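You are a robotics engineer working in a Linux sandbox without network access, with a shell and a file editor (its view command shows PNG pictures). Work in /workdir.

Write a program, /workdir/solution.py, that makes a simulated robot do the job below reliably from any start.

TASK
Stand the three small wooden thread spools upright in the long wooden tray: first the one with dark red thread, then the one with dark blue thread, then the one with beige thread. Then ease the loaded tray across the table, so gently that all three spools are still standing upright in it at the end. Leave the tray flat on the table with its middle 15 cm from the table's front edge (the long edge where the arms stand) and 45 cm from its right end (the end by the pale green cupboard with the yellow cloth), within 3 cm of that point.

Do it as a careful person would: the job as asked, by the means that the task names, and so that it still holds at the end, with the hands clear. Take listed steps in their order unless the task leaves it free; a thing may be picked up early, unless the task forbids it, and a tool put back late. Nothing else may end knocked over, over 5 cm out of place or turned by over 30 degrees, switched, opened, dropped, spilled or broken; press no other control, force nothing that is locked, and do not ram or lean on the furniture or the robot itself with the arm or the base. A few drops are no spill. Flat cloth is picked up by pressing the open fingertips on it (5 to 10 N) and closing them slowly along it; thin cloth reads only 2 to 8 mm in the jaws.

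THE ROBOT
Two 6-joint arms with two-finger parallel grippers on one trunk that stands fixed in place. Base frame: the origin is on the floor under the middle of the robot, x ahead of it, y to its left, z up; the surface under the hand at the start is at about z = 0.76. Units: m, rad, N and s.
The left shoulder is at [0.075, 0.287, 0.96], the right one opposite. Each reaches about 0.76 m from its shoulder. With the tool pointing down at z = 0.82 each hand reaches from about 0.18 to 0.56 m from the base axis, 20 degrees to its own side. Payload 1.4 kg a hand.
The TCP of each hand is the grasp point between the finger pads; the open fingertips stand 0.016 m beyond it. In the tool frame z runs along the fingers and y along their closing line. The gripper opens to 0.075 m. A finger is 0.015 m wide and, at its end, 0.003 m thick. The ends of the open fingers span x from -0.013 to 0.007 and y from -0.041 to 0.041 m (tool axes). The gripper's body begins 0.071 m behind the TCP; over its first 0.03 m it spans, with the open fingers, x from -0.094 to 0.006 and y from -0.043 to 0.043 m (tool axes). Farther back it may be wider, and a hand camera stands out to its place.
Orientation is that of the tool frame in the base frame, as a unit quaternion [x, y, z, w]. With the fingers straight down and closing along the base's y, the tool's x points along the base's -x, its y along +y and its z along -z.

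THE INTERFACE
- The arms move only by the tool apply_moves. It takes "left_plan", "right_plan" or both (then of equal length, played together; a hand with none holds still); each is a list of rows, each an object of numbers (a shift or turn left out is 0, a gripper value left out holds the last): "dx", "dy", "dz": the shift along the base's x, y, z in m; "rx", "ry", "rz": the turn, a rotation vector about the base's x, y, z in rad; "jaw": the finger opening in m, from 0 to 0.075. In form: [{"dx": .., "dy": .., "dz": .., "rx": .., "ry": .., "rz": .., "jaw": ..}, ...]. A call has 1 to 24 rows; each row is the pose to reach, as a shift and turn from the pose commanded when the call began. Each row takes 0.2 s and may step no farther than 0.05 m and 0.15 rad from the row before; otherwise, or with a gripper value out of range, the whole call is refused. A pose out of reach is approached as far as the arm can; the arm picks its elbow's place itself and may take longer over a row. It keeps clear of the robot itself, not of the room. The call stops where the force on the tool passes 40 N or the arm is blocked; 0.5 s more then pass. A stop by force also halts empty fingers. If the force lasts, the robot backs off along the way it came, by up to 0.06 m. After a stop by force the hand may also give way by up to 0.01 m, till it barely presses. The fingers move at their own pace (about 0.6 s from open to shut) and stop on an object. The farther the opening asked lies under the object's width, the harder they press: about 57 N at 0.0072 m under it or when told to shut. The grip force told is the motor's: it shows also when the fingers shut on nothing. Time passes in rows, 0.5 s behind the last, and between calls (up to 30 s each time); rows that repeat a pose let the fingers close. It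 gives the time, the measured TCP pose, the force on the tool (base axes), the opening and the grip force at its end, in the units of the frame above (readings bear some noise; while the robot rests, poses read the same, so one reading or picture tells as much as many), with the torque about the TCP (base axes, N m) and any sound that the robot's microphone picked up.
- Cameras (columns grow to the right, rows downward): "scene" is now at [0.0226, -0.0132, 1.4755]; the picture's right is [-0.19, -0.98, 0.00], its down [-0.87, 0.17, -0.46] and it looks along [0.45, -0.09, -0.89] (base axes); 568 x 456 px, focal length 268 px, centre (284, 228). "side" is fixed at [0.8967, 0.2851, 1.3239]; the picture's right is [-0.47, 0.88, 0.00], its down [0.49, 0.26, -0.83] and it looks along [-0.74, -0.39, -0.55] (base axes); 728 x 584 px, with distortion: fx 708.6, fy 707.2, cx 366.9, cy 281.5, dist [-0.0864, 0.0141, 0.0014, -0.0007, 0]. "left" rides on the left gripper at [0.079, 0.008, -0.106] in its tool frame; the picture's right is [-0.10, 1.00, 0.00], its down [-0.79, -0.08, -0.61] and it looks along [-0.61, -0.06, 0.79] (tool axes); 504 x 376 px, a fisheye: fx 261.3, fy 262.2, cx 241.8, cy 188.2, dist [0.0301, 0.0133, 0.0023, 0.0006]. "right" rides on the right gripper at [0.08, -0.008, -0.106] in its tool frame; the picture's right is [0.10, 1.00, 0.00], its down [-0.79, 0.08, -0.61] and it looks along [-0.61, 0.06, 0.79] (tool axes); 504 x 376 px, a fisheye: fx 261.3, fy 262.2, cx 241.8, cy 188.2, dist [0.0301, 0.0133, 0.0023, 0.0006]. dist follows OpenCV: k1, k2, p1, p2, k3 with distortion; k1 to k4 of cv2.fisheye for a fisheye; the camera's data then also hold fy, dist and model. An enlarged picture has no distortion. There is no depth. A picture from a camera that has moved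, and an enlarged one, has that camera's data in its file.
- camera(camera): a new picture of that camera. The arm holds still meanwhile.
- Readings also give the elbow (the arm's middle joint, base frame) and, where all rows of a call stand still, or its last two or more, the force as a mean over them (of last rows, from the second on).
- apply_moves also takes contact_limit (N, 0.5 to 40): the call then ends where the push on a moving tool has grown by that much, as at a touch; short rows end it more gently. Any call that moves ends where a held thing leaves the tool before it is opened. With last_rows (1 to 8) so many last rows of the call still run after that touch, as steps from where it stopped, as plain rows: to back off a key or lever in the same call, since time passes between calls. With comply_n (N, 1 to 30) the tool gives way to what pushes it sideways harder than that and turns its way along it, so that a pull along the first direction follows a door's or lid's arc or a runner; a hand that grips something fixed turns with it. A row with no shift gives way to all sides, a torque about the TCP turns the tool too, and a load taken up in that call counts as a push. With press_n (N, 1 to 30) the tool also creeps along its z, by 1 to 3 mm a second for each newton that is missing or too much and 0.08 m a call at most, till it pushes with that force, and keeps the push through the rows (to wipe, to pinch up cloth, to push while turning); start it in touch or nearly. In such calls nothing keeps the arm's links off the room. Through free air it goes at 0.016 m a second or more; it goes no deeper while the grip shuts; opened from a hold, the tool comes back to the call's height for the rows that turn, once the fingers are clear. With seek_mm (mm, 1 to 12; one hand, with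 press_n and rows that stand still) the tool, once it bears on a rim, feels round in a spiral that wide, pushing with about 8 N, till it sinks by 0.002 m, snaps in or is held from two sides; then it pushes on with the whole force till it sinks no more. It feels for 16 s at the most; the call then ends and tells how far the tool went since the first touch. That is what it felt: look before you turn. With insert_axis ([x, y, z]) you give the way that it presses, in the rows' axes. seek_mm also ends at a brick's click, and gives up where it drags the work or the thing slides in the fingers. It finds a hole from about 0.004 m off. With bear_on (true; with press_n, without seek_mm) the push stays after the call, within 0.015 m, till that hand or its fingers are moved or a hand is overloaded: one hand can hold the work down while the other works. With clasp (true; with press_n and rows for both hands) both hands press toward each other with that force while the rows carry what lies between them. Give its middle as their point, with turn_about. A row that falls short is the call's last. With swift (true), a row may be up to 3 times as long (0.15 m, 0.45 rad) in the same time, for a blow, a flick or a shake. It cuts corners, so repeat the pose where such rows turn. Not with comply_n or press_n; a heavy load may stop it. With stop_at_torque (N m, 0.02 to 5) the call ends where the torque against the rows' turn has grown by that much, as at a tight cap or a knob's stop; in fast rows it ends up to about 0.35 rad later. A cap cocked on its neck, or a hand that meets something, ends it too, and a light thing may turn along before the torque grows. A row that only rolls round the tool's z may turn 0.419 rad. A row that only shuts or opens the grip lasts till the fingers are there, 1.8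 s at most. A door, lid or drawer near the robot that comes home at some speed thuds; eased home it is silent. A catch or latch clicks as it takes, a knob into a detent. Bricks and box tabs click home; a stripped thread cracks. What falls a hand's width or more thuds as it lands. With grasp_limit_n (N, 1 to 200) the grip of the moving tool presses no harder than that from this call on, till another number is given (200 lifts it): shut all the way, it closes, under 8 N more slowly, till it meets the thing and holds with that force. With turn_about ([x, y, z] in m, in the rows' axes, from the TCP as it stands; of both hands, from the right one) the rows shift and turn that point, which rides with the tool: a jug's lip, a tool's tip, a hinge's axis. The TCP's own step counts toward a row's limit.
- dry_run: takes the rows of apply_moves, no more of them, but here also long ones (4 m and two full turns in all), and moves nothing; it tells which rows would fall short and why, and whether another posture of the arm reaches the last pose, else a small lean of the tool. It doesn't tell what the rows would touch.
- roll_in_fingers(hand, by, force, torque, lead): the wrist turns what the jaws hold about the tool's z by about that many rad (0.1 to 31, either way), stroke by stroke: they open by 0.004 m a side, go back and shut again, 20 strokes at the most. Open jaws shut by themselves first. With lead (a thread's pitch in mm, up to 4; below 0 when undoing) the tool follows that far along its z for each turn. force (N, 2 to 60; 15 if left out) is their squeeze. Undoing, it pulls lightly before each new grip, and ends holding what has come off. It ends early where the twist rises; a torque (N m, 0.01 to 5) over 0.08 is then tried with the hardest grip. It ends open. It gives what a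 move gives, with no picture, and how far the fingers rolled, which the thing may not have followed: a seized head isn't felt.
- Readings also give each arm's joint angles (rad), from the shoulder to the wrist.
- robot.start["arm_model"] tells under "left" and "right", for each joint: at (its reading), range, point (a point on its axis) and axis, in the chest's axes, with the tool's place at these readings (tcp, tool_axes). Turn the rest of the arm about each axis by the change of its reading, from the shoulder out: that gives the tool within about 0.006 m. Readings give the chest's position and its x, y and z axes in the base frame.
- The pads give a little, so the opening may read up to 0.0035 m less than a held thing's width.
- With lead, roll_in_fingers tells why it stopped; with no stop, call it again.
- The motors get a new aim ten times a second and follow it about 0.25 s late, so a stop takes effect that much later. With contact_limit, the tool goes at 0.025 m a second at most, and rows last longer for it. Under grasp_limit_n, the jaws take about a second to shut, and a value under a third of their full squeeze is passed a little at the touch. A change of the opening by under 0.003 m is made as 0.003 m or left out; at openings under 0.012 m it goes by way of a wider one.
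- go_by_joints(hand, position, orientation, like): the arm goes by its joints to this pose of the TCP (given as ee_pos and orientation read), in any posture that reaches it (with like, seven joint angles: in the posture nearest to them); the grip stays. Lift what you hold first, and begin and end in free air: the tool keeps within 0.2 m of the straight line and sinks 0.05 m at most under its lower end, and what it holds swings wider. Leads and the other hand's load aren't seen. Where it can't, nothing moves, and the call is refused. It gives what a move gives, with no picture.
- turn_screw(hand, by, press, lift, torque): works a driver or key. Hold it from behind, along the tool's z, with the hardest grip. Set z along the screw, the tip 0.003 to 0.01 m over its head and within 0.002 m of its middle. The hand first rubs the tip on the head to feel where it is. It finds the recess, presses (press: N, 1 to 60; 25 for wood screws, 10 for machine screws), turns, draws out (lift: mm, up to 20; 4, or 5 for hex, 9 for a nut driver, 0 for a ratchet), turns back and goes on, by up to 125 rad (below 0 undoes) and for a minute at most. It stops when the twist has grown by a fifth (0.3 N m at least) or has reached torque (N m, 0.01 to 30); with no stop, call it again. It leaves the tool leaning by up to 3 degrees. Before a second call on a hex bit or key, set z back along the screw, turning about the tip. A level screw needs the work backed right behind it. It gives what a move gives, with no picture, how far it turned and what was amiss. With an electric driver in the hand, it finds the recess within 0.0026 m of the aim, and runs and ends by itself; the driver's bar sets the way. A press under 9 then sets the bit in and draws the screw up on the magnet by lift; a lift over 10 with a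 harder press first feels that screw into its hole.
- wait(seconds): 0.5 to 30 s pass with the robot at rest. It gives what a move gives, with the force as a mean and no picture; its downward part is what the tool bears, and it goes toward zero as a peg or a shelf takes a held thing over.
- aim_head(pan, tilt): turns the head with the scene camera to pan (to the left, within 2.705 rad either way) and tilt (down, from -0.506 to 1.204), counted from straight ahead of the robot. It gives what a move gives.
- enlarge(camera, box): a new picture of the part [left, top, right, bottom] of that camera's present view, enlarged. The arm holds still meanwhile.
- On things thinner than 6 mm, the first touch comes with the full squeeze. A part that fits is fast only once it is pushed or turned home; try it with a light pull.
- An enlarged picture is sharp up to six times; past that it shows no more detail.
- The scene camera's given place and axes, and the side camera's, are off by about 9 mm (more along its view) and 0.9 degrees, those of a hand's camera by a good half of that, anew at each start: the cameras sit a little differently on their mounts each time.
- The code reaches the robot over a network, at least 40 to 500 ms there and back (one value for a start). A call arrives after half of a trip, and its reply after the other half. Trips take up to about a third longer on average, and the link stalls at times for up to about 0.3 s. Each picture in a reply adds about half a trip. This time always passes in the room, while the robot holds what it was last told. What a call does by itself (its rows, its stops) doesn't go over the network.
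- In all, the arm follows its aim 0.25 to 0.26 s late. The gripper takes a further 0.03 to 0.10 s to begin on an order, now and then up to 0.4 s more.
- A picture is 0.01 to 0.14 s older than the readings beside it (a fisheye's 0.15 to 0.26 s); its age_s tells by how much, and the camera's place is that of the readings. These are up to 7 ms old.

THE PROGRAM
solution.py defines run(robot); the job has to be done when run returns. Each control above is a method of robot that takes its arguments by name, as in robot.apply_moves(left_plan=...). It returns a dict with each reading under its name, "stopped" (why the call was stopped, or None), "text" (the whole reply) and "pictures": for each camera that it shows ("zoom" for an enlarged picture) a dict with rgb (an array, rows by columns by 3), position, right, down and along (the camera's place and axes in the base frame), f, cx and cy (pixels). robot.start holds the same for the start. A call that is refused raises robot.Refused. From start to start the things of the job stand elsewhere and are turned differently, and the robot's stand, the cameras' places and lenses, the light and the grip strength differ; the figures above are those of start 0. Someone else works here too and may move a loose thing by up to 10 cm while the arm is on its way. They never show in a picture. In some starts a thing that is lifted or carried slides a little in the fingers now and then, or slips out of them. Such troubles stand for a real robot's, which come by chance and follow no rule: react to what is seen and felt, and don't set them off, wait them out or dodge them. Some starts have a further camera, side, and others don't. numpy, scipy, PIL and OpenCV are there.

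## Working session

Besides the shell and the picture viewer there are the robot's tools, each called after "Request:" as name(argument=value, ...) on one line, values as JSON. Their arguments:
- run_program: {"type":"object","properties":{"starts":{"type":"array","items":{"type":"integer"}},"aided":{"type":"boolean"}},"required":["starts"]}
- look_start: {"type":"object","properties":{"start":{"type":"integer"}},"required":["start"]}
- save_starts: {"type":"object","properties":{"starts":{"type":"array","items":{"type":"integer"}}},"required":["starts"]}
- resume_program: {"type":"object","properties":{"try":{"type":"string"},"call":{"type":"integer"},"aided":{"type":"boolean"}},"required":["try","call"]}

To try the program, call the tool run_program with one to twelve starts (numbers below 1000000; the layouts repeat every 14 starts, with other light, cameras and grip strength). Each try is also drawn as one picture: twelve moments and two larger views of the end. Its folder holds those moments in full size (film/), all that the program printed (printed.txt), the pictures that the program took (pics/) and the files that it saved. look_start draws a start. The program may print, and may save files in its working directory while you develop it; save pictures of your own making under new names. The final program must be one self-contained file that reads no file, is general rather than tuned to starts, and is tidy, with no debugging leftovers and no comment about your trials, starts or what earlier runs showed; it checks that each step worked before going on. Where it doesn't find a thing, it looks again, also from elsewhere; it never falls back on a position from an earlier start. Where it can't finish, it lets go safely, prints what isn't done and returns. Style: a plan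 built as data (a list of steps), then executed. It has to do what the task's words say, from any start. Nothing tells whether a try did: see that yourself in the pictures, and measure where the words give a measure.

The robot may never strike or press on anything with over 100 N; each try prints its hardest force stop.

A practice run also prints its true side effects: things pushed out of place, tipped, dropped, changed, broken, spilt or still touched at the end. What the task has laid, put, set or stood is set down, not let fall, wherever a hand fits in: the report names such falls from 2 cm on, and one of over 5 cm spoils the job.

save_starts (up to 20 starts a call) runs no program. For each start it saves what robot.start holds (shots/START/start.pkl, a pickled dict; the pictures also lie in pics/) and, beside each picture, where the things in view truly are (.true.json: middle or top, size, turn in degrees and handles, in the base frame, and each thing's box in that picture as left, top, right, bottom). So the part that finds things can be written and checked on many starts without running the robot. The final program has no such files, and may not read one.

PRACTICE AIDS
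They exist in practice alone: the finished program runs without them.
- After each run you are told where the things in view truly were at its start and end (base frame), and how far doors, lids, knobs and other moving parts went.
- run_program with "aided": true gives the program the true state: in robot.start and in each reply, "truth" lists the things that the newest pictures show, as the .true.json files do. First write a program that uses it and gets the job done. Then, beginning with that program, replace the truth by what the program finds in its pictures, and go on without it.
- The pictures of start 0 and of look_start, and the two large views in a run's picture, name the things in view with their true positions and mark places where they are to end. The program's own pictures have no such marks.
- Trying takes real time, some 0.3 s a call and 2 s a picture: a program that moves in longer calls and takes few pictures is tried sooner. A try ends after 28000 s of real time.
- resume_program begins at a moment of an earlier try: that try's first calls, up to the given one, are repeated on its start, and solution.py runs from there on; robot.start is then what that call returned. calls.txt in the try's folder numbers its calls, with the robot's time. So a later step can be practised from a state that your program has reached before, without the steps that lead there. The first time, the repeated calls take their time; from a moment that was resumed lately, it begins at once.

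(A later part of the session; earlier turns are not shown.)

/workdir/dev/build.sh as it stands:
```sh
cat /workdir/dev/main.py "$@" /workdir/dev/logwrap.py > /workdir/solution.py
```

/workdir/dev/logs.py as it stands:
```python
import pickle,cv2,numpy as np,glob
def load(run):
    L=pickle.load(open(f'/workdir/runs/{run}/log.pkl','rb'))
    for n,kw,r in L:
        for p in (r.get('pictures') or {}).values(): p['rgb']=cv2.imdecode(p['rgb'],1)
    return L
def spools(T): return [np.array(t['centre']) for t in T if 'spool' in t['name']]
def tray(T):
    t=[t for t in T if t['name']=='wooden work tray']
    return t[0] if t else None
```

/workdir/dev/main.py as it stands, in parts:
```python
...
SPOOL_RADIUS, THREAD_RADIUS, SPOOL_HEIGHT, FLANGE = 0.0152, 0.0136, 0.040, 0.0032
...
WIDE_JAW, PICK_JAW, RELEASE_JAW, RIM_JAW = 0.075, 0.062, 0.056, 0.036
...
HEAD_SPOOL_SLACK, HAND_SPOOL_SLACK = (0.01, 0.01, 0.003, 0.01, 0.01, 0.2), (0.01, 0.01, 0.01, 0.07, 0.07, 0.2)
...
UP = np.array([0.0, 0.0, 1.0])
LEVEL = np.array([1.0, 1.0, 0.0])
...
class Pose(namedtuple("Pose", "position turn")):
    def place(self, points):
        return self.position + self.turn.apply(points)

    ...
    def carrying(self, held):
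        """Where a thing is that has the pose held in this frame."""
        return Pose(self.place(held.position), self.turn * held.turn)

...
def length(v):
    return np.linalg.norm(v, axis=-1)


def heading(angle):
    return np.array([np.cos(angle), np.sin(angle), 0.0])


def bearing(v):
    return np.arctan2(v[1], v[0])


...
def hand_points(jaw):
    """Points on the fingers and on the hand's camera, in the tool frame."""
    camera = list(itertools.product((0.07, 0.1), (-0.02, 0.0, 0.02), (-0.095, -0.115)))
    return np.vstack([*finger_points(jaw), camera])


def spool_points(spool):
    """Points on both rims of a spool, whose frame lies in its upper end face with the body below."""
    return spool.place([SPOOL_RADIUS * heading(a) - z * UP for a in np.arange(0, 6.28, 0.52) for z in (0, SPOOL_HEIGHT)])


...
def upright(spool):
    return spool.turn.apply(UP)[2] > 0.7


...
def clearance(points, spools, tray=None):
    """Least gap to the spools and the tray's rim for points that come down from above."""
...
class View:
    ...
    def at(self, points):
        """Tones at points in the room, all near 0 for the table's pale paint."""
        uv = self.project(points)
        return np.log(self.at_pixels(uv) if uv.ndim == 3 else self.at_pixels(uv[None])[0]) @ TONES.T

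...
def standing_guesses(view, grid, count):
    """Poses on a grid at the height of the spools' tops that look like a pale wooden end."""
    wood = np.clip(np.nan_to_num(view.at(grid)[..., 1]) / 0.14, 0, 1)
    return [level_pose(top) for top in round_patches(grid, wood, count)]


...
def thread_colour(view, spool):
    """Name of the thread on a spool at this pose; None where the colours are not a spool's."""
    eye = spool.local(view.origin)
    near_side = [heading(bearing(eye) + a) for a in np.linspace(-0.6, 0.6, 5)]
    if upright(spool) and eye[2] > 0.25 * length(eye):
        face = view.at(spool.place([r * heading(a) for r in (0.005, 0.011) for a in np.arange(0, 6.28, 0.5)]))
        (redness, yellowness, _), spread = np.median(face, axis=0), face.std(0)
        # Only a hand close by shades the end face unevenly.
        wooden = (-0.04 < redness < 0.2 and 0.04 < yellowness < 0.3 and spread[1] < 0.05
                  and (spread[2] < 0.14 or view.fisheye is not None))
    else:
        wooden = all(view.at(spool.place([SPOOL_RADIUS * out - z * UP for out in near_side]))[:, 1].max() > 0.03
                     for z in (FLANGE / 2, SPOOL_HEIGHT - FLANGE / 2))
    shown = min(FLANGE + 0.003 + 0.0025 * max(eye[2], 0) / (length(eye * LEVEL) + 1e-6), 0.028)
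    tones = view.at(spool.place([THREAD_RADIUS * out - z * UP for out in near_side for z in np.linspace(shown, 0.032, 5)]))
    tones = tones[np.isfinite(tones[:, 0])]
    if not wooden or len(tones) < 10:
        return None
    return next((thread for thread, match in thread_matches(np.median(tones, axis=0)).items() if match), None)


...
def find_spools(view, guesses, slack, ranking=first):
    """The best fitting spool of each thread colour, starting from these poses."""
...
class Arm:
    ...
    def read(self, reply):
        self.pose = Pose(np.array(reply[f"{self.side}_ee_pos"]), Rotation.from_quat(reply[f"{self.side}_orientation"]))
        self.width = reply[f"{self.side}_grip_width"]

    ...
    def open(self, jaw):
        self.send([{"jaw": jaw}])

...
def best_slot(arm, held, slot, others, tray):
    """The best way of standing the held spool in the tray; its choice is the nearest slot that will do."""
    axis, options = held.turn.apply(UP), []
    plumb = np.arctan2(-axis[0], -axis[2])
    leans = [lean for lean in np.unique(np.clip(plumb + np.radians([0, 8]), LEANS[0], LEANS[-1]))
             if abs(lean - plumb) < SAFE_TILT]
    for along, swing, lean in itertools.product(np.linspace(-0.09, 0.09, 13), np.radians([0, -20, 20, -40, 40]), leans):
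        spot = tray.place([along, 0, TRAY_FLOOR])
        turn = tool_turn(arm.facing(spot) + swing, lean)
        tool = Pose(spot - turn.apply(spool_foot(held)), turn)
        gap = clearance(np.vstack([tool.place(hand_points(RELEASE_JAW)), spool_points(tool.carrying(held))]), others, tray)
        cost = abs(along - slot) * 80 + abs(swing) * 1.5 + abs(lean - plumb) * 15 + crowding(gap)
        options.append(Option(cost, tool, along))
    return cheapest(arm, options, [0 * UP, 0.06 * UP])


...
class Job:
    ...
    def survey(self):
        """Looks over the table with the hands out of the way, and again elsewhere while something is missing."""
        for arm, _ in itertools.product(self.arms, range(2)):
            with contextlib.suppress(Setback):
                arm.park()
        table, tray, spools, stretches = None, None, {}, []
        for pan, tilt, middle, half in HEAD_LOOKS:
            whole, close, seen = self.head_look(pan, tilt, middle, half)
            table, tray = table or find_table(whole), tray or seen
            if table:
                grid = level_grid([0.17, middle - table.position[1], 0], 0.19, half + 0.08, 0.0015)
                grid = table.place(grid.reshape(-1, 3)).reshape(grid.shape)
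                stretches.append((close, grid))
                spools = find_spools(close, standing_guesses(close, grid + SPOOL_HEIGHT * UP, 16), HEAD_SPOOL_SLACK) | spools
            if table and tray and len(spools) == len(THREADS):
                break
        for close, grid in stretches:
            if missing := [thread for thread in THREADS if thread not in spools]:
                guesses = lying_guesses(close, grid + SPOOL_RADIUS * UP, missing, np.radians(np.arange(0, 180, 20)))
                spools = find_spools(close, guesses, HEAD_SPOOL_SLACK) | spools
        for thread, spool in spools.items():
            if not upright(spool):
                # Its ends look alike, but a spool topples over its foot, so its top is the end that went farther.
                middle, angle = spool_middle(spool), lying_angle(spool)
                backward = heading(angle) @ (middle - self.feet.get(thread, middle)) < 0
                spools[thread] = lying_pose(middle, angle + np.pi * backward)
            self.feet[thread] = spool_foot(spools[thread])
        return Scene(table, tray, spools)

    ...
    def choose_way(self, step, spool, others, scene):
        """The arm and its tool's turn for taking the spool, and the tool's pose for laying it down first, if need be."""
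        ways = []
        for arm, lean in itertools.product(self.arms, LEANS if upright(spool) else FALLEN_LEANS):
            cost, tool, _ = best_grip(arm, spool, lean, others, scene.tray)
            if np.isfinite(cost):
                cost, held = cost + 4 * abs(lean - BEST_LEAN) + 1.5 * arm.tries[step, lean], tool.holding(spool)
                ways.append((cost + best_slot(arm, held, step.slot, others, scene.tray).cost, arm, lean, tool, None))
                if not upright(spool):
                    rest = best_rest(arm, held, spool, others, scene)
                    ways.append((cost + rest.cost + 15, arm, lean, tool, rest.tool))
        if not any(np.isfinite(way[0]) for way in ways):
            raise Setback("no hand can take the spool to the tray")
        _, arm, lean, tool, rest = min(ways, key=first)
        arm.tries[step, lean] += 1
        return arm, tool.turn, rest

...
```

```bash
cd /workdir/dev; cat t25.py; echo ------; cat t26.py; echo -----; cat rep.py; echo ----; cat logwrap.py; awk 'length > 120 {print FILENAME": "FNR": "length}' main.py; ls /workdir /workdir/* | head -100
```

```text
import sys,os; sys.path.insert(0,'.')
os.environ['OMP_NUM_THREADS']='1'; os.environ['OPENBLAS_NUM_THREADS']='1'
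from logs import *
from main import *
from multiprocessing import Pool
def work(run):
    cv2.setNumThreads(1)
    L=load(run); out=[]
    class R: start=L[0][2]
    arms={s:Arm(R,s) for s in ('left','right')}
    last=L[0][2]
    for i,(n,kw,r) in enumerate(L):
        if n=='apply_moves': last=r
        if n!='camera' or kw['camera']=='scene' or not r.get('truth'): continue
        arm=arms[kw['camera']]; arm.read(last); pic=r['pictures'][arm.side]; arm.calibrate(pic)
        v=View(pic,arm.pose.turn.apply(arm.mount_shift)); T=r['truth']; S=spools(T)
        if len(S)!=3: continue
        for k,c in enumerate(S):
            if c[2]>0.786 or c[2]<0.7795 or length((c-arm.pose.position)*LEVEL)>0.11: continue
            if c[2]<0.782 and tray(T) and abs(c[0]-tray(T)['centre'][0])<0.05 and abs(c[1]-tray(T)['centre'][1])<0.13: continue
            g=[level_pose(c+0.02*UP)]+standing_guesses(v,level_grid(c+0.02*UP,0.04,0.04,0.0015),2)
            starts=[x.shifted(d*heading(bearing(v.origin-x.position))) for x in g for d in (0,0.005,-0.005)]
            s,p=max((fit_outline(v,spool_outline,x,(0.003,0.003,0.002,0.001),HAND_SPOOL_SLACK) for x in starts),key=first)
            face=v.at(p.place([r*heading(a) for r in (0.005,0.011) for a in np.arange(0,6.28,0.5)]))
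            eye=p.local(v.origin); shown=min(FLANGE+0.003+0.0025*max(eye[2],0)/(length(eye*LEVEL)+1e-6),0.028)
            t=v.at(p.place([THREAD_RADIUS*heading(bearing(eye)+a)-z*UP for a in np.linspace(-0.6,0.6,5) for z in np.linspace(shown,0.032,5)]))
            out.append(dict(run=run,i=i,k=k,s=s,d=length((c-arm.pose.position)*LEVEL),h=arm.pose.position[2],err=p.position-c-0.02*UP,name=thread_colour(v,p),face=np.median(face,0),fs=face.std(0),t=np.nanmedian(t,0),white=v.white,uv=v.project(spool_middle(p)),eye=eye))
    return out
if __name__=='__main__':
    runs=[os.path.basename(r) for pat in sys.argv[1:] for r in sorted(glob.glob('/workdir/runs/'+pat+'_*'))]
    with Pool(2) as P: R=sum(P.map(work,runs),[])
    pickle.dump(R,open('/tmp/t25.pkl','wb'))
------
import pickle,numpy as np
R=pickle.load(open('/tmp/t25.pkl','rb')); N=['dark red','dark blue','beige']
np.set_printoptions(precision=2,suppress=True,linewidth=200)
G=[r for r in R if r['s']>0.75]
print(len(R),len(G),'targets',sum(r['d']<0.03 for r in R),'low share targets',[(r['run'],r['i'],round(r['s'],2)) for r in R if r['d']<0.03 and r['s']<0.78])
for r in G:
    if r['name']!=N[r['k']] and np.isfinite(r['t']).all() and np.isfinite(r['face']).all(): print(r['run'],r['i'],r['k'],'%.2f d%.0f h%.0f'%(r['s'],1000*r['d'],1000*r['h']),r['name'],r['face'],r['fs'],r['t'],r['white'].round(),(1000*r['eye']).round())
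for k in range(3):
    A=np.array([np.r_[r['face'],r['fs'],r['t'],r['t']-r['face']] for r in G if r['k']==k]); print(k,len(A)); print(np.nanpercentile(A,[0,2,50,98,100],axis=0))
-----
import sys,glob,re,os
from logs import *
for run in sorted(glob.glob('/workdir/runs/'+sys.argv[1]+'_*'),key=lambda r:int(r.split('start')[1])):
    txt=open(run+'/out.txt').read(); name=os.path.basename(run)
    L=pickle.load(open(run+'/log.pkl','rb')); T=[r['truth'] for n,kw,r in L if n=='camera' and kw['camera']=='scene' and r.get('truth')]
    line=name+' calls %d'%len(L)
    if T:
        strip=np.array([t for t in T[-1] if 'strip' in t['name']][0]['top']); tc=np.array(tray(T[-1])['centre'])
        line+=' err %s'%np.round(1000*(tc-strip-[0.02,-0.35,0])[:2])+' spools '+' '.join(str(np.round(1000*(c-tc)).astype(int)) for c in spools(T[-1]))
    F=max(np.linalg.norm(r[h+'_contact_force']) for n,kw,r in L if n=='apply_moves' for h in('left','right') if h+'_contact_force' in r)
    print(line,'Fmax %.0f'%F,'routes',txt.count('route'))
    for l in txt.split('\n'):
        if l.startswith('PRINT') and 'Done' not in l or 'Error' in l: print('      ',l[6:170])
        m=re.match(r'\s+see_held \[(.*?)\]/.* -> \[(.*?)\]/.* \[([\d.]+),',l)
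        if m and (np.abs(np.array(m[1].split(),float)-np.array(m[2].split(),float)).max()>3.5 or float(m[3])<0.75): print('   ',l[:140])
----


# ---- development harness (not part of the final program) ----
import pickle as _pickle, traceback as _tb, builtins as _b
np.set_printoptions(precision=1, suppress=True, linewidth=200)
_out = open('out.txt', 'w')
def _log(*a): _b.print(*a, file=_out, flush=True)
def print(*a): _log('PRINT', *a); _b.print(*a)
def _mm(p): return None if p is None else '%s/%s' % (np.round(1000 * p.position).astype(int), np.degrees(p.turn.as_rotvec()).round().astype(int))
class _Rec:
    def __init__(s, robot):
        s._r = robot; s.start = robot.start; s.Refused = robot.Refused
        s.log = [('start', {}, robot.start)]; s.pos = {h: np.array(robot.start[h + '_ee_pos']) for h in ('left', 'right')}
    def __getattr__(s, name):
        f = getattr(s._r, name)
        def call(**kw):
            r = f(**kw); s.log.append((name, kw, r)); n = len(s.log) - 1
            if name == 'apply_moves':
                h = 'left' if 'left_plan' in kw else 'right'; row = kw[h + '_plan'][-1]
                d = np.array([row.get(k, 0) for k in ('dx', 'dy', 'dz')]); p = np.array(r[h + '_ee_pos'])
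                _log(f"{n} {r['time']:.1f} {h[0]} d{1000*d} at{1000*p} err{1000*(p-s.pos[h]-d)} F{np.array(r[h+'_contact_force'])} w{1000*r[h+'_grip_width']:.1f}", r['stopped'] or '')
                s.pos[h] = p
            elif r.get('truth') and name == 'camera':
                _log(n, kw['camera'], 'truth', *[np.round(1000 * np.array(t['centre'])).astype(int) for t in r['truth'] if 'spool' in t['name'] or t['name'] == 'wooden work tray'])
            else: _log(n, name, kw)
            return r
        return call
def _trace(owner, name, show):
    f = owner[name] if isinstance(owner, dict) else getattr(owner, name)
    def g(*a, **k):
        r = f(*a, **k); t = show(r, *a)
        if t: _log('   ', name, t)
        return r
    if isinstance(owner, dict): owner[name] = g
    else: setattr(owner, name, g)
_shares = []
_trace(globals(), 'fit_outline', lambda r, *a: _shares.append(round(float(r[0]), 2)))
def _top(n):
    s = sorted(_shares)[::-1][:n]; _shares.clear(); return s
_trace(globals(), 'find_spools', lambda r, *a: f"{ {k: _mm(v) for k, v in r.items()} } {_top(5)}")
_trace(globals(), 'find_tray', lambda r, *a: f"{_mm(r)} {_top(2)}")
_trace(globals(), 'find_table', lambda r, *a: f"{_mm(r)}")
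_trace(globals(), 'route', lambda r, *a: f"{[_mm(p) for p in r]}" if len(r) > 1 else None)
_trace(Arm, 'see_held', lambda r, *a: f"{_mm(a[2])} -> {_mm(r)} {_top(2)}")
_trace(Arm, 'calibrate', lambda r, s, *a: f"{_top(1)} {s.mount_share:.2f} {1000*s.mount_shift}" if _shares else None)
_trace(Arm, 'touch_down', lambda r, s, g: f"goal {_mm(g)} reached {_mm(s.pose)}")
_run = run
def run(robot):
    rec = _Rec(robot)
    try:
        _run(rec)
    except BaseException:
        _log(_tb.format_exc()); raise
    finally:
        out = []
        for n, kw, r in rec.log:
            r = dict(r)
            if r.get('pictures'):
                r['pictures'] = {c: dict(p, rgb=cv2.imencode('.png', p['rgb'])[1]) for c, p in r['pictures'].items()}
            out.append((n, kw, r))
        _pickle.dump(out, open('log.pkl', 'wb'))
main.py: 135: 121
main.py: 363: 123
main.py: 665: 123
main.py: 794: 125
main.py: 836: 121
/workdir/kin.py
/workdir/mont.py
/workdir/solution.py
/workdir/summ.py

/workdir:
dev
kin.py
mont.py
pics
runs
shots
solution.py
start0
summ.py

/workdir/dev:
aided.py
build.sh
draw.py
fing.py
heads.py
logs.py
logwrap.py
main.py
main_v1.py
main_v2.py
probe.py
rep.py
t1.py
t10.py
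t11.py
t12.py
t13.py
t2.py
t20.py
t21.py
t22.py
t23.py
t24.py
t25.py
t26.py
t3.py
t4.py
t5.py
t6.py
t7.py
t8.py
t9.py
topple.py
view.py
vision.py

/workdir/pics:

/workdir/runs:
002_start0
003_start0
004_start0
005_start0
005_start10
006_start1
006_start11
006_start12
006_start13
006_start2
006_start3
006_start4
006_start5
006_start6
006_start7
006_start8
006_start9
008_start0
009_start0
010_start0
010_start11
010_start12
010_start7
011_start15
011_start16
011_start17
011_start18
011_start19
011_start20
011_start22
011_start23
011_start24
011_start25
011_start27
011_start28
012_start29
012_start30
012_start31
012_start32
012_start33
012_start34
012_start35
012_start36
012_start37
```

```bash
cd /workdir/dev; cp main.py main_v3.py; python - <<'E'
s=open('main.py').read()
old='''        wooden = all(view.at(spool.place([SPOOL_RADIUS * out - z * UP for out in near_side]))[:, 1].max() > 0.03
                     for z in (FLANGE / 2, SPOOL_HEIGHT - FLANGE / 2))
    shown = min(FLANGE + 0.003 + 0.0025 * max(eye[2], 0) / (length(eye * LEVEL) + 1e-6), 0.028)
    tones = view.at(spool.place([THREAD_RADIUS * out - z * UP for out in near_side for z in np.linspace(shown, 0.032, 5)]))
'''
new='''        flanges = [FLANGE / 2] if upright(spool) else [FLANGE / 2, SPOOL_HEIGHT - FLANGE / 2]
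        wooden = all(view.at(spool.place(SPOOL_RADIUS * near_side - z * UP))[:, 1].max() > 0.03 for z in flanges)
    shown = min(FLANGE + 0.003 + 0.0025 * max(eye[2], 0) / (length(eye * LEVEL) + 1e-6), 0.028)
    tones = view.at(spool.place(np.vstack([THREAD_RADIUS * near_side - z * UP for z in np.linspace(shown, 0.032, 5)])))
'''
assert old in s; s=s.replace(old,new)
old='''    near_side = [heading(bearing(eye) + a) for a in np.linspace(-0.6, 0.6, 5)]'''
new='''    near_side = np.array([heading(bearing(eye) + a) for a in np.linspace(-0.6, 0.6, 5)])'''
assert old in s; s=s.replace(old,new)
old='''    return spool.place([SPOOL_RADIUS * heading(a) - z * UP for a in np.arange(0, 6.28, 0.52) for z in (0, SPOOL_HEIGHT)])
'''
new='''    rim = SPOOL_RADIUS * np.array([heading(a) for a in np.arange(0, 6.28, 0.52)])
    return spool.place(np.vstack([rim, rim - SPOOL_HEIGHT * UP]))
'''
assert old in s; s=s.replace(old,new)
old='''        gap = clearance(np.vstack([tool.place(hand_points(RELEASE_JAW)), spool_points(tool.carrying(held))]), others, tray)
'''
new='''        gap = clearance(tool.place(np.vstack([hand_points(RELEASE_JAW), spool_points(held)])), others, tray)
'''
assert old in s; s=s.replace(old,new)
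old='''                spools = find_spools(close, standing_guesses(close, grid + SPOOL_HEIGHT * UP, 16), HEAD_SPOOL_SLACK) | spools
'''
new='''                guesses = standing_guesses(close, grid + SPOOL_HEIGHT * UP, 16)
                spools = find_spools(close, guesses, HEAD_SPOOL_SLACK) | spools
'''
assert old in s; s=s.replace(old,new)
old='''"""The arm and its tool's turn for taking the spool, and the tool's pose for laying it down first, if need be."""'''
new='''"""The arm and tool turn for taking the spool, and the tool pose for laying it down first, if need be."""'''
assert old in s; s=s.replace(old,new)
open('main.py','w').write(s)
E
awk 'length > 120 {print FILENAME": "FNR": "length}' main.py
time python t25.py 012 013 015 && python t26.py
```

```text
546 498 targets 346 low share targets [('012_start39', 81, np.float64(0.42)), ('012_start39', 84, np.float64(0.44)), ('012_start39', 89, np.float64(0.44)), ('013_start46', 87, np.float64(0.63)), ('015_start11', 137, np.float64(0.44)), ('015_start11', 141, np.float64(0.41)), ('015_start11', 145, np.float64(0.54)), ('015_start2', 29, np.float64(0.74)), ('015_start2', 67, np.float64(0.6)), ('015_start3', 95, np.float64(0.7)), ('015_start8', 90, np.float64(0.54)), ('015_start8', 94, np.float64(0.58)), ('015_start8', 111, np.float64(0.64))]
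012_start29 71 0 0.78 d55 h812 dark blue [ 0.19  0.22 -1.49] [0.03 0.04 0.16] [-0.07 -0.2  -2.33] [184. 161. 133.] [-154. -136.   50.]
012_start30 62 0 0.85 d92 h813 None [ 0.08  0.16 -0.2 ] [0.02 0.06 0.5 ] [ 0.84 -0.77 -2.15] [204. 190. 174.] [ -83. -174.   74.]
012_start32 101 1 0.77 d57 h810 None [ 0.04 -0.06 -1.67] [0.06 0.08 0.34] [ 0.18 -0.07 -1.84] [194. 183. 164.] [-101. -120.   75.]
012_start33 72 0 0.76 d82 h821 None [ 0.1   0.13 -0.34] [0.03 0.05 0.53] [ 0.91 -0.76 -2.24] [153. 140. 117.] [ -92. -170.   93.]
012_start33 128 2 0.93 d55 h832 None [ 0.09  0.14 -0.43] [0.03 0.06 0.59] [ 0.12  0.2  -1.37] [170. 156. 133.] [-175.  -63.   64.]
012_start36 51 2 0.99 d84 h837 None [ 0.06  0.13 -0.09] [0.01 0.02 0.05] [ 0.08  0.14 -0.6 ] [197. 202. 186.] [-61. -12.  82.]
012_start36 60 2 0.91 d83 h827 None [ 0.06  0.12 -0.06] [0.01 0.01 0.05] [ 0.04  0.1  -0.59] [192. 197. 179.] [-60. -15.  71.]
012_start38 98 2 0.98 d5 h894 None [ 0.1   0.18 -0.26] [0.02 0.01 0.1 ] [ 0.05  0.12 -0.81] [200. 182. 161.] [-107.  -67.  112.]
012_start40 64 0 0.76 d54 h816 None [ 0.09 -0.05 -1.8 ] [0.4  0.36 0.42] [ 0.16 -0.04 -1.49] [165. 147. 122.] [ -95. -132.   66.]
013_start42 59 0 0.83 d100 h814 dark blue [ 0.06  0.11 -1.49] [0.02 0.05 0.08] [-0.07 -0.16 -1.94] [195. 165. 134.] [-172.   20.   94.]
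013_start42 126 2 0.96 d69 h830 None [ 0.06  0.17 -0.22] [0.03 0.07 0.69] [ 0.1   0.18 -1.35] [182. 160. 133.] [-163.  -65.   48.]
013_start45 10 1 0.98 d107 h830 dark red [ 0.07  0.12 -0.15] [0.02 0.02 0.07] [ 0.52 -0.49 -1.69] [217. 209. 198.] [-66. 121.  96.]
013_start45 16 1 0.96 d43 h877 dark red [ 0.06  0.1  -0.07] [0.02 0.02 0.07] [ 0.34 -0.31 -1.4 ] [179. 172. 161.] [-87.  83. 120.]
013_start45 19 1 0.94 d52 h828 dark red [ 0.06  0.12 -0.15] [0.02 0.02 0.07] [ 0.54 -0.5  -1.72] [182. 175. 166.] [-94.  68.  78.]
013_start45 23 1 0.92 d56 h787 dark red [ 0.05  0.11 -0.38] [0.02 0.01 0.12] [ 0.71 -0.63 -1.92] [172. 165. 155.] [-97.  68.  42.]
013_start45 28 1 0.91 d57 h817 dark red [ 0.19  0.16 -1.16] [0.05 0.05 0.1 ] [ 0.97 -0.89 -1.96] [178. 172. 162.] [-163.  126.   50.]
013_start46 102 1 0.77 d56 h817 None [-0.07 -0.2  -2.27] [0.11 0.12 0.22] [ 0.08 -0.03 -1.63] [198. 178. 151.] [-108. -143.   71.]
013_start47 120 2 0.81 d58 h826 None [ 0.11  0.13 -0.77] [0.04 0.05 0.47] [ 0.11  0.16 -1.31] [177. 171. 155.] [-133.  -72.   94.]
015_start1 66 0 0.75 d81 h817 None [ 0.18  0.15 -1.26] [0.16 0.16 0.43] [ 0.81 -0.66 -2.15] [155. 136. 114.] [-141.  -46.   33.]
015_start2 22 1 0.82 d58 h825 beige [ 0.07  0.14 -0.25] [0.02 0.02 0.07] [ 0.09  0.14 -0.33] [151. 139. 125.] [-58. 145.  75.]
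015_start2 25 1 0.89 d57 h820 beige [ 0.07  0.14 -0.24] [0.02 0.01 0.06] [ 0.08  0.13 -0.37] [162. 149. 136.] [-59. 149.  76.]
015_start2 35 1 0.89 d55 h806 dark red [ 0.21  0.24 -1.29] [0.05 0.06 0.07] [ 1.11 -0.86 -2.11] [144. 132. 118.] [-58. 172.  39.]
015_start2 92 1 0.81 d4 h780 None [ 0.06  0.07 -0.31] [0.02 0.02 0.57] [ 0.23  0.   -1.51] [182. 167. 150.] [-116. -119.    6.]
015_start2 149 0 0.91 d86 h819 None [ 0.02 -0.   -0.12] [0.02 0.01 0.09] [ 0.74 -0.6  -1.97] [201. 183. 163.] [ -96. -175.   34.]
015_start7 44 1 0.97 d20 h875 None [ 0.05  0.13 -0.09] [0.01 0.02 0.06] [-0.11 -0.09 -1.39] [167. 169. 158.] [-99.  55.  94.]
015_start7 131 0 0.98 d89 h869 dark blue [ 0.05  0.18 -0.07] [0.02 0.02 0.07] [ 0.11 -0.13 -0.8 ] [152. 152. 140.] [ 30. -71. 186.]
015_start7 150 0 0.99 d87 h871 None [ 0.05  0.19 -0.07] [0.02 0.03 0.07] [ 0.09 -0.12 -0.79] [146. 145. 135.] [ 30. -68. 187.]
015_start8 20 1 0.89 d75 h831 None [ 0.06  0.11 -0.96] [0.02 0.05 0.63] [-0.1  -0.16 -1.62] [191. 170. 146.] [-142.  137.   80.]
015_start8 123 1 0.78 d79 h813 None [ 0.2   0.18 -1.23] [0.04 0.1  0.49] [-0.09 -0.2  -2.14] [186. 166. 143.] [-162.  -25.   39.]
015_start9 69 0 0.76 d84 h813 None [ 0.07  0.16 -0.29] [0.02 0.05 0.59] [ 0.9  -0.79 -2.39] [203. 189. 171.] [-106. -152.   81.]
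0 154
[[ 0.02 -0.05 -1.8   0.01  0.01  0.03 -0.07 -0.94 -2.63 -0.26 -1.09 -2.49]
 [ 0.04  0.08 -1.26  0.01  0.01  0.04  0.11 -0.79 -2.43  0.05 -0.95 -2.3 ]
 [ 0.07  0.14 -0.21  0.02  0.02  0.07  0.52 -0.43 -1.71  0.46 -0.59 -1.3 ]
 [ 0.13  0.19 -0.02  0.03  0.05  0.5   0.92 -0.16 -0.94  0.84 -0.31 -0.74]
 [ 0.19  0.22  0.11  0.4   0.36  0.59  1.09 -0.04 -0.79  1.03  0.01  0.31]]
1 162
[[-0.07 -0.2  -2.27  0.01  0.01  0.05 -0.19 -0.89 -2.65 -0.36 -1.1  -2.26]
 [ 0.03  0.09 -1.29  0.01  0.01  0.06 -0.17 -0.5  -2.47 -0.33 -0.62 -2.13]
 [ 0.07  0.14 -0.25  0.02  0.02  0.07 -0.08 -0.14 -1.61 -0.16 -0.29 -1.23]
 [ 0.19  0.21 -0.01  0.05  0.07  0.53  0.54 -0.   -1.21  0.47 -0.03 -0.25]
 [ 0.22  0.24  0.01  0.11  0.12  0.63  1.11  0.14 -0.33  0.9   0.17  0.64]]
2 182
[[ 0.03  0.01 -1.13  0.01  0.01  0.03 -0.    0.08 -1.5  -0.07 -0.1  -1.32]
 [ 0.04  0.11 -1.03  0.01  0.01  0.04  0.03  0.09 -1.42 -0.07 -0.08 -1.24]
 [ 0.1   0.15 -0.35  0.02  0.02  0.07  0.07  0.14 -0.79 -0.03 -0.02 -0.48]
 [ 0.13  0.18  0.03  0.03  0.05  0.5   0.14  0.19 -0.49  0.05  0.06  0.21]
 [ 0.15  0.19  0.1   0.13  0.09  0.69  0.15  0.21 -0.44  0.07  0.17  0.52]]/workdir/dev/t25.py:27: RuntimeWarning: All-NaN slice encountered
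  out.append(dict(run=run,i=i,k=k,s=s,d=length((c-arm.pose.position)*LEVEL),h=arm.pose.position[2],err=p.position-c-0.02*UP,name=thread_colour(v,p),face=np.median(face,0),fs=face.std(0),t=np.nanmedian(t,0),white=v.white,uv=v.project(spool_middle(p)),eye=eye))
/workdir/dev/t25.py:27: RuntimeWarning: All-NaN slice encountered
  out.append(dict(run=run,i=i,k=k,s=s,d=length((c-arm.pose.position)*LEVEL),h=arm.pose.position[2],err=p.position-c-0.02*UP,name=thread_colour(v,p),face=np.median(face,0),fs=face.std(0),t=np.nanmedian(t,0),white=v.white,uv=v.project(spool_middle(p)),eye=eye))

real	0m23.339s
user	0m42.552s
sys	0m1.079s
```

```bash
cd /workdir; sh dev/build.sh; python -c "import ast;ast.parse(open('solution.py').read())"; grep -c topple solution.py; tail -3 solution.py
```

```text
1
                r['pictures'] = {c: dict(p, rgb=cv2.imencode('.png', p['rgb'])[1]) for c, p in r['pictures'].items()}
            out.append((n, kw, r))
        _pickle.dump(out, open('log.pkl', 'wb'))
```

Request:
run_program(starts=[51,52,53,54,55,56,57,58,59,60,61,62], aided=true)

```text
start 51: the program ran to its end; ended at 193 s after 144 calls; force stops 0; side effects: none; picture: runs/017_start51/film.png
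truly, at the start (base frame, m): wooden thread spool middle [0.322, 0.127, 0.78], turned 20.0 degrees; work tray top [0.508, -0.05, 0.764], turned -90.0 degrees; wooden thread spool middle [0.34, 0.002, 0.78], turned 10.0 degrees; wooden thread spool middle [0.312, -0.182, 0.78], turned 158.0 degrees; wooden work tray middle [0.508, -0.05, 0.767], turned -90.0 degrees; craft table front strip top [0.4, 0.2, 0.76], turned -90.0 degrees; ochre-inked charm middle [0.611, 0.197, 0.764], turned -52.0 degrees; navy backing disc middle [0.612, 0.059, 0.761], turned -90.0 degrees; flat glue brush middle [0.608, -0.135, 0.764], turned 73.0 degrees; heat tool switch middle [0.63, -0.405, 0.814], slid to 0.0 (shut 0.0, open 0.01); craft heat tool middle [0.63, -0.381, 0.786], turned -90.0 degrees; ink-stained scrap paper middle [0.653, 0.115, 0.76], its own corners [[0.58, 0.198, 0.76], [0.579, 0.032, 0.763], [0.725, 0.032, 0.76], [0.726, 0.198, 0.763]], 100% lying open; felt-faced presser middle [0.68, -0.185, 0.792], turned -90.0 degrees; lid middle [0.725, -0.105, 0.83], turned -90.0 degrees; rose pendant middle [0.719, -0.27, 0.761], turned -82.0 degrees; finished flower charm middle [0.693, 0.271, 0.764], turned -62.0 degrees
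truly, at the end (base frame, m): wooden thread spool middle [0.432, -0.073, 0.784], turned 13.0 degrees; work tray top [0.423, -0.152, 0.764], turned -91.0 degrees; wooden thread spool middle [0.425, -0.153, 0.784], turned -33.0 degrees; wooden thread spool middle [0.423, -0.232, 0.784], turned 136.0 degrees; wooden work tray middle [0.423, -0.152, 0.767], turned -91.0 degrees; craft table front strip top [0.4, 0.2, 0.76], turned -90.0 degrees
truly, parts that move: heat tool switch slides from 0 (shut) to 10 (open) mm: 0 at the start, 0 to 0 on the way, 0 at the end
Done: the spools stand in the tray, and the tray is in its place.

start 52: the program ran to its end; ended at 268 s after 151 calls; force stops 0; side effects: none; picture: runs/017_start52/film.png
truly, at the start (base frame, m): wooden thread spool middle [0.448, 0.196, 0.78], turned 69.0 degrees; work tray top [0.579, 0.106, 0.764], turned -90.0 degrees; wooden thread spool middle [0.475, 0.085, 0.78], turned -156.0 degrees; wooden thread spool middle [0.415, -0.116, 0.78], turned 94.0 degrees; wooden work tray middle [0.579, 0.106, 0.767], turned -90.0 degrees; craft table front strip top [0.5, 0.3, 0.76], turned -90.0 degrees
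truly, at the end (base frame, m): wooden thread spool middle [0.535, 0.034, 0.784], turned 87.0 degrees; work tray top [0.522, -0.046, 0.764], turned -90.0 degrees; wooden thread spool middle [0.523, -0.045, 0.784], turned -130.0 degrees; wooden thread spool middle [0.532, -0.128, 0.784], turned 135.0 degrees; wooden work tray middle [0.522, -0.046, 0.767], turned -90.0 degrees; craft table front strip top [0.5, 0.3, 0.76], turned -90.0 degrees
truly, parts that move: punch drawer slides from 0 (shut) to 135 (open) mm: 0 at the start, 0 to 0 on the way, 0 at the end; heat tool switch slides from 0 (shut) to 10 (open) mm: 0 at the start, 0 to 0 on the way, 0 at the end
Stand(thread='dark red', slot=0.075): the spool is not where it was; looking again
Done: the spools stand in the tray, and the tray is in its place.

start 53: the program ran to its end; ended at 223 s after 144 calls; force stops 0; side effects: none; picture: runs/017_start53/film.png
truly, at the start (base frame, m): wooden thread spool middle [0.443, 0.229, 0.78], turned -118.0 degrees; work tray top [0.542, 0.081, 0.764], turned -90.0 degrees; wooden thread spool middle [0.401, 0.038, 0.78], turned 106.0 degrees; wooden thread spool middle [0.384, -0.032, 0.78], turned -95.0 degrees; wooden work tray middle [0.542, 0.081, 0.767], turned -90.0 degrees; craft table front strip top [0.5, 0.25, 0.76], turned -90.0 degrees; ochre-inked charm middle [0.711, 0.247, 0.764], turned -52.0 degrees; navy backing disc middle [0.712, 0.11, 0.761], turned -90.0 degrees; flat glue brush middle [0.708, -0.085, 0.764], turned 73.0 degrees; ink-stained scrap paper middle [0.753, 0.165, 0.76], its own corners [[0.68, 0.248, 0.76], [0.679, 0.082, 0.763], [0.825, 0.082, 0.76], [0.826, 0.248, 0.763]], 100% lying open
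truly, at the end (base frame, m): wooden thread spool middle [0.521, -0.028, 0.784], turned -121.0 degrees; work tray top [0.519, -0.102, 0.764], turned -90.0 degrees; wooden thread spool middle [0.523, -0.1, 0.784], turned 156.0 degrees; wooden thread spool middle [0.531, -0.171, 0.784], turned -101.0 degrees; wooden work tray middle [0.519, -0.102, 0.767], turned -90.0 degrees; craft table front strip top [0.5, 0.25, 0.76], turned -90.0 degrees
truly, parts that move: heat tool switch slides from 0 (shut) to 10 (open) mm: 0 at the start, 0 to 0 on the way, 0 at the end
Done: the spools stand in the tray, and the tray is in its place.

start 54: the program ran to its end; ended at 241 s after 146 calls; force stops 0; side effects: none; picture: runs/017_start54/film.png
truly, at the start (base frame, m): wooden thread spool middle [0.326, 0.16, 0.78], turned -157.0 degrees; work tray top [0.504, 0.062, 0.764], turned -90.0 degrees; wooden thread spool middle [0.362, -0.028, 0.78], turned 89.0 degrees; wooden thread spool middle [0.404, -0.156, 0.78], turned 62.0 degrees; wooden work tray middle [0.504, 0.062, 0.767], turned -90.0 degrees; craft table front strip top [0.4, 0.25, 0.76], turned -90.0 degrees; navy backing disc middle [0.612, 0.11, 0.761], turned -90.0 degrees; ochre-inked charm middle [0.611, 0.247, 0.764], turned -52.0 degrees; ink-stained scrap paper middle [0.653, 0.165, 0.76], its own corners [[0.58, 0.248, 0.76], [0.579, 0.082, 0.763], [0.725, 0.082, 0.76], [0.726, 0.248, 0.763]], 100% lying open; flat glue brush middle [0.608, -0.085, 0.764], turned 73.0 degrees
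truly, at the end (base frame, m): wooden thread spool middle [0.432, -0.017, 0.784], turned -155.0 degrees; work tray top [0.423, -0.093, 0.764], turned -90.0 degrees; wooden thread spool middle [0.426, -0.093, 0.784], turned 107.0 degrees; wooden thread spool middle [0.424, -0.165, 0.784], turned 94.0 degrees; wooden work tray middle [0.423, -0.093, 0.767], turned -90.0 degrees; craft table front strip top [0.4, 0.25, 0.76], turned -90.0 degrees
truly, parts that move: heat tool switch slides from 0 (shut) to 10 (open) mm: 0 at the start, 0 to 0 on the way, 0 at the end
Done: the spools stand in the tray, and the tray is in its place.

start 55: the program ran to its end; ended at 184 s after 142 calls; force stops 0; side effects: none; picture: runs/017_start55/film.png
truly, at the start (base frame, m): wooden thread spool middle [0.415, 0.251, 0.78], turned -98.0 degrees; work tray top [0.506, 0.146, 0.764], turned -90.0 degrees; wooden thread spool middle [0.407, 0.107, 0.78], turned 84.0 degrees; wooden thread spool middle [0.406, 0.051, 0.78], turned 29.0 degrees; wooden work tray middle [0.506, 0.146, 0.767], turned -90.0 degrees; craft table front strip top [0.45, 0.3, 0.76], turned -90.0 degrees; ochre-inked charm middle [0.661, 0.297, 0.764], turned -52.0 degrees; navy backing disc middle [0.662, 0.159, 0.761], turned -90.0 degrees; ink-stained scrap paper middle [0.703, 0.215, 0.76], its own corners [[0.63, 0.298, 0.76], [0.63, 0.132, 0.763], [0.775, 0.132, 0.76], [0.776, 0.297, 0.763]], 100% lying open; finished flower charm middle [0.743, 0.371, 0.764], turned -62.0 degrees
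truly, at the end (base frame, m): wooden thread spool middle [0.472, 0.022, 0.784], turned -99.0 degrees; work tray top [0.471, -0.052, 0.764], turned -90.0 degrees; wooden thread spool middle [0.474, -0.052, 0.784], turned 22.0 degrees; wooden thread spool middle [0.475, -0.127, 0.784], turned 21.0 degrees; wooden work tray middle [0.471, -0.052, 0.767], turned -90.0 degrees; craft table front strip top [0.45, 0.3, 0.76], turned -90.0 degrees
truly, parts that move: heat tool switch slides from 0 (shut) to 10 (open) mm: 0 at the start, 0 to 0 on the way, 0 at the end
Done: the spools stand in the tray, and the tray is in its place.

start 56: the program ran to its end; ended at 214 s after 144 calls; force stops 0; side effects: none; picture: runs/017_start56/film.png
truly, at the start (base frame, m): wooden thread spool middle [0.302, 0.116, 0.78], turned 17.0 degrees; work tray top [0.504, 0.009, 0.764], turned -90.0 degrees; wooden thread spool middle [0.412, 0.065, 0.78], turned -11.0 degrees; wooden thread spool middle [0.286, -0.077, 0.78], turned -73.0 degrees; wooden work tray middle [0.504, 0.009, 0.767], turned -90.0 degrees; craft table front strip top [0.4, 0.25, 0.76], turned -90.0 degrees; flat glue brush middle [0.608, -0.085, 0.764], turned 73.0 degrees; heat tool switch middle [0.63, -0.355, 0.814], slid to 0.0 (shut 0.0, open 0.01); navy backing disc middle [0.612, 0.109, 0.761], turned -90.0 degrees; craft heat tool middle [0.63, -0.331, 0.786], turned -90.0 degrees; ochre-inked charm middle [0.611, 0.247, 0.764], turned -52.0 degrees; felt-faced presser middle [0.68, -0.135, 0.792], turned -90.0 degrees; ink-stained scrap paper middle [0.653, 0.165, 0.76], its own corners [[0.58, 0.248, 0.76], [0.579, 0.082, 0.763], [0.725, 0.082, 0.76], [0.726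, 0.248, 0.763]], 100% lying open; lid middle [0.725, -0.055, 0.83], turned -90.0 degrees; rose pendant middle [0.719, -0.22, 0.761], turned -82.0 degrees; decoupage glue jar middle [0.725, -0.055, 0.796], turned -90.0 degrees
truly, at the end (base frame, m): wooden thread spool middle [0.429, -0.02, 0.784], turned 21.0 degrees; work tray top [0.426, -0.097, 0.764], turned -91.0 degrees; wooden thread spool middle [0.429, -0.099, 0.784], turned -45.0 degrees; wooden thread spool middle [0.427, -0.175, 0.784], turned -111.0 degrees; wooden work tray middle [0.426, -0.097, 0.767], turned -91.0 degrees; craft table front strip top [0.4, 0.25, 0.76], turned -90.0 degrees
truly, parts that move: heat tool switch slides from 0 (shut) to 10 (open) mm: 0 at the start, 0 to 0 on the way, 0 at the end
Done: the spools stand in the tray, and the tray is in its place.

start 57: the program ran to its end; ended at 204 s after 144 calls; force stops 0; side effects: none; picture: runs/017_start57/film.png
truly, at the start (base frame, m): wooden thread spool middle [0.409, 0.246, 0.78], turned 172.0 degrees; work tray top [0.547, 0.036, 0.764], turned -90.0 degrees; wooden thread spool middle [0.415, 0.131, 0.78], turned 51.0 degrees; wooden thread spool middle [0.388, -0.044, 0.78], turned 125.0 degrees; wooden work tray middle [0.547, 0.036, 0.767], turned -90.0 degrees; craft table front strip top [0.45, 0.25, 0.76], turned -90.0 degrees; ochre-inked charm middle [0.661, 0.247, 0.764], turned -52.0 degrees; navy backing disc middle [0.662, 0.109, 0.761], turned -90.0 degrees; flat glue brush middle [0.658, -0.085, 0.764], turned 73.0 degrees; ink-stained scrap paper middle [0.703, 0.165, 0.76], its own corners [[0.63, 0.248, 0.76], [0.629, 0.082, 0.763], [0.775, 0.082, 0.76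], [0.776, 0.247, 0.763]], 100% lying open; felt-faced presser middle [0.73, -0.135, 0.792], turned -90.0 degrees; finished flower charm middle [0.743, 0.321, 0.764], turned -62.0 degrees
truly, at the end (base frame, m): wooden thread spool middle [0.474, -0.023, 0.784], turned 158.0 degrees; work tray top [0.469, -0.096, 0.764], turned -90.0 degrees; wooden thread spool middle [0.471, -0.101, 0.784], turned 44.0 degrees; wooden thread spool middle [0.473, -0.171, 0.784], turned 112.0 degrees; wooden work tray middle [0.469, -0.096, 0.767], turned -90.0 degrees; craft table front strip top [0.45, 0.25, 0.76], turned -90.0 degrees
truly, parts that move: punch drawer slides from 0 (shut) to 135 (open) mm: 0 at the start, 0 to 0 on the way, 0 at the end; heat tool switch slides from 0 (shut) to 10 (open) mm: 0 at the start, 0 to 0 on the way, 0 at the end
Done: the spools stand in the tray, and the tray is in its place.

start 58: the program ran to its end; ended at 189 s after 141 calls; force stops 0; side effects: none; picture: runs/017_start58/film.png
truly, at the start (base frame, m): wooden thread spool middle [0.323, 0.188, 0.78], turned 76.0 degrees; work tray top [0.436, 0.096, 0.764], turned -90.0 degrees; wooden thread spool middle [0.319, 0.072, 0.78], turned -39.0 degrees; wooden thread spool middle [0.401, -0.132, 0.78], turned -91.0 degrees; wooden work tray middle [0.436, 0.096, 0.767], turned -90.0 degrees; craft table front strip top [0.4, 0.3, 0.76], turned -90.0 degrees; flat glue brush middle [0.608, -0.035, 0.764], turned 73.0 degrees; navy backing disc middle [0.612, 0.159, 0.761], turned -90.0 degrees; heat tool switch middle [0.63, -0.305, 0.814], slid to 0.0 (shut 0.0, open 0.01); craft heat tool middle [0.63, -0.281, 0.786], turned -90.0 degrees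; felt-faced presser middle [0.68, -0.085, 0.792], turned -90.0 degrees; ochre-inked charm middle [0.611, 0.297, 0.764], turned -52.0 degrees; ink-stained scrap paper middle [0.653, 0.215, 0.76], its own corners [[0.58, 0.298, 0.76], [0.58, 0.132, 0.763], [0.725, 0.132, 0.76], [0.726, 0.298, 0.763]], 100% lying open; lid middle [0.725, -0.005, 0.83], turned -90.0 degrees
truly, at the end (base frame, m): wooden thread spool middle [0.43, 0.022, 0.784], turned 83.0 degrees; work tray top [0.427, -0.055, 0.764], turned -90.0 degrees; wooden thread spool middle [0.429, -0.06, 0.784], turned -4.0 degrees; wooden thread spool middle [0.426, -0.126, 0.784], turned -77.0 degrees; wooden work tray middle [0.427, -0.055, 0.767], turned -90.0 degrees; craft table front strip top [0.4, 0.3, 0.76], turned -90.0 degrees
truly, parts that move: heat tool switch slides from 0 (shut) to 10 (open) mm: 0 at the start, 0 to 0 on the way, 0 at the end
Done: the spools stand in the tray, and the tray is in its place.

start 59: the program ran to its end; ended at 277 s after 178 calls; force stops 0; side effects: none; picture: runs/017_start59/film.png
truly, at the start (base frame, m): wooden thread spool middle [0.387, 0.186, 0.78], turned -170.0 degrees; work tray top [0.549, 0.027, 0.764], turned -90.0 degrees; wooden thread spool middle [0.395, 0.071, 0.78], turned -143.0 degrees; wooden thread spool middle [0.336, -0.149, 0.78], turned 81.0 degrees; wooden work tray middle [0.549, 0.027, 0.767], turned -90.0 degrees; craft table front strip top [0.45, 0.25, 0.76], turned -90.0 degrees; ochre-inked charm middle [0.661, 0.247, 0.764], turned -52.0 degrees; navy backing disc middle [0.662, 0.11, 0.761], turned -90.0 degrees; flat glue brush middle [0.658, -0.085, 0.764], turned 73.0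 degrees; ink-stained scrap paper middle [0.703, 0.165, 0.76], its own corners [[0.63, 0.248, 0.76], [0.629, 0.082, 0.763], [0.775, 0.082, 0.76], [0.776, 0.248, 0.763]], 100% lying open; felt-faced presser middle [0.73, -0.135, 0.792], turned -90.0 degrees
truly, at the end (base frame, m): wooden thread spool middle [0.488, -0.04, 0.784], turned -170.0 degrees; work tray top [0.483, -0.115, 0.764], turned -90.0 degrees; wooden thread spool middle [0.489, -0.106, 0.784], turned -155.0 degrees; wooden thread spool middle [0.489, -0.187, 0.784], turned 92.0 degrees; wooden work tray middle [0.483, -0.115, 0.767], turned -90.0 degrees; craft table front strip top [0.45, 0.25, 0.76], turned -90.0 degrees
truly, parts that move: heat tool switch slides from 0 (shut) to 10 (open) mm: 0 at the start, 0 to 0 on the way, 0 at the end
Done: the spools stand in the tray, and the tray is in its place.

start 60: the program ran to its end; ended at 251 s after 141 calls; force stops 0; side effects: none; picture: runs/017_start60/film.png
truly, at the start (base frame, m): wooden thread spool middle [0.401, 0.203, 0.78], turned 73.0 degrees; work tray top [0.528, 0.058, 0.764], turned -90.0 degrees; wooden thread spool middle [0.419, 0.087, 0.78], turned -61.0 degrees; wooden thread spool middle [0.374, -0.055, 0.78], turned 33.0 degrees; wooden work tray middle [0.528, 0.058, 0.767], turned -90.0 degrees; craft table front strip top [0.45, 0.3, 0.76], turned -90.0 degrees; ochre-inked charm middle [0.661, 0.297, 0.764], turned -52.0 degrees; flat glue brush middle [0.658, -0.035, 0.764], turned 73.0 degrees; navy backing disc middle [0.662, 0.159, 0.761], turned -90.0 degrees; ink-stained scrap paper middle [0.703, 0.215, 0.76], its own corners [[0.63, 0.298, 0.76], [0.63, 0.132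, 0.763], [0.775, 0.132, 0.76], [0.776, 0.297, 0.763]], 100% lying open; heat tool switch middle [0.68, -0.305, 0.814], slid to 0.0 (shut 0.0, open 0.01); craft heat tool middle [0.68, -0.281, 0.786], turned -90.0 degrees; felt-faced presser middle [0.73, -0.085, 0.792], turned -90.0 degrees
truly, at the end (base frame, m): wooden thread spool middle [0.472, 0.029, 0.784], turned 66.0 degrees; work tray top [0.469, -0.042, 0.764], turned -90.0 degrees; wooden thread spool middle [0.472, -0.043, 0.784], turned -60.0 degrees; wooden thread spool middle [0.473, -0.117, 0.784], turned 19.0 degrees; wooden work tray middle [0.469, -0.042, 0.767], turned -90.0 degrees; craft table front strip top [0.45, 0.3, 0.76], turned -90.0 degrees
truly, parts that move: heat tool switch slides from 0 (shut) to 10 (open) mm: 0 at the start, 0 to 0 on the way, 0 at the end
Done: the spools stand in the tray, and the tray is in its place.

start 61: the program ran to its end; ended at 188 s after 147 calls; force stops 0; side effects: none; picture: runs/017_start61/film.png
truly, at the start (base frame, m): wooden thread spool middle [0.302, 0.109, 0.78], turned 1.0 degrees; work tray top [0.483, 0.059, 0.764], turned -90.0 degrees; wooden thread spool middle [0.352, -0.021, 0.78], turned 16.0 degrees; wooden thread spool middle [0.381, -0.152, 0.78], turned 156.0 degrees; wooden work tray middle [0.483, 0.059, 0.767], turned -90.0 degrees; craft table front strip top [0.4, 0.25, 0.76], turned -90.0 degrees; flat glue brush middle [0.608, -0.085, 0.764], turned 73.0 degrees; heat tool switch middle [0.63, -0.355, 0.814], slid to 0.0 (shut 0.0, open 0.01); craft heat tool middle [0.63, -0.331, 0.786], turned -90.0 degrees; navy backing disc middle [0.612, 0.109, 0.761], turned -90.0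 degrees; felt-faced presser middle [0.68, -0.135, 0.792], turned -90.0 degrees; ochre-inked charm middle [0.611, 0.247, 0.764], turned -52.0 degrees; ink-stained scrap paper middle [0.653, 0.165, 0.76], its own corners [[0.58, 0.248, 0.76], [0.579, 0.082, 0.763], [0.725, 0.082, 0.76], [0.726, 0.248, 0.763]], 100% lying open; lid middle [0.725, -0.055, 0.83], turned -90.0 degrees; rose pendant middle [0.719, -0.22, 0.761], turned -82.0 degrees; decoupage glue jar middle [0.725, -0.055, 0.796], turned -90.0 degrees
truly, at the end (base frame, m): wooden thread spool middle [0.437, -0.023, 0.784], turned 15.0 degrees; work tray top [0.423, -0.103, 0.764], turned -91.0 degrees; wooden thread spool middle [0.428, -0.105, 0.784], turned 38.0 degrees; wooden thread spool middle [0.422, -0.178, 0.784], turned 150.0 degrees; wooden work tray middle [0.423, -0.103, 0.767], turned -91.0 degrees; craft table front strip top [0.4, 0.25, 0.76], turned -90.0 degrees
truly, parts that move: heat tool switch slides from 0 (shut) to 10 (open) mm: 0 at the start, 0 to 0 on the way, 0 at the end
Done: the spools stand in the tray, and the tray is in its place.

start 62: the program ran to its end; ended at 177 s after 134 calls; force stops 0; side effects: none; picture: runs/017_start62/film.png
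truly, at the start (base frame, m): wooden thread spool middle [0.318, 0.084, 0.78], turned -112.0 degrees; work tray top [0.426, -0.013, 0.764], turned -90.0 degrees; wooden thread spool middle [0.332, -0.023, 0.78], turned -31.0 degrees; wooden thread spool middle [0.309, -0.151, 0.78], turned 34.0 degrees; wooden work tray middle [0.426, -0.013, 0.767], turned -90.0 degrees; craft table front strip top [0.4, 0.25, 0.76], turned -90.0 degrees; navy backing disc middle [0.612, 0.11, 0.761], turned -90.0 degrees; ochre-inked charm middle [0.611, 0.247, 0.764], turned -52.0 degrees; ink-stained scrap paper middle [0.653, 0.165, 0.76], its own corners [[0.58, 0.248, 0.76], [0.579, 0.082, 0.763], [0.725, 0.082, 0.76], [0.726, 0.248, 0.763]], 100% lying open; flat glue brush middle [0.608, -0.085, 0.764], turned 73.0 degrees
truly, at the end (base frame, m): wooden thread spool middle [0.429, -0.029, 0.784], turned -108.0 degrees; work tray top [0.425, -0.103, 0.764], turned -90.0 degrees; wooden thread spool middle [0.429, -0.102, 0.784], turned 25.0 degrees; wooden thread spool middle [0.429, -0.179, 0.784], turned 33.0 degrees; wooden work tray middle [0.425, -0.103, 0.767], turned -90.0 degrees; craft table front strip top [0.4, 0.25, 0.76], turned -90.0 degrees
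truly, parts that move: heat tool switch slides from 0 (shut) to 10 (open) mm: 0 at the start, 0 to 0 on the way, 0 at the end
Done: the spools stand in the tray, and the tray is in its place.
```

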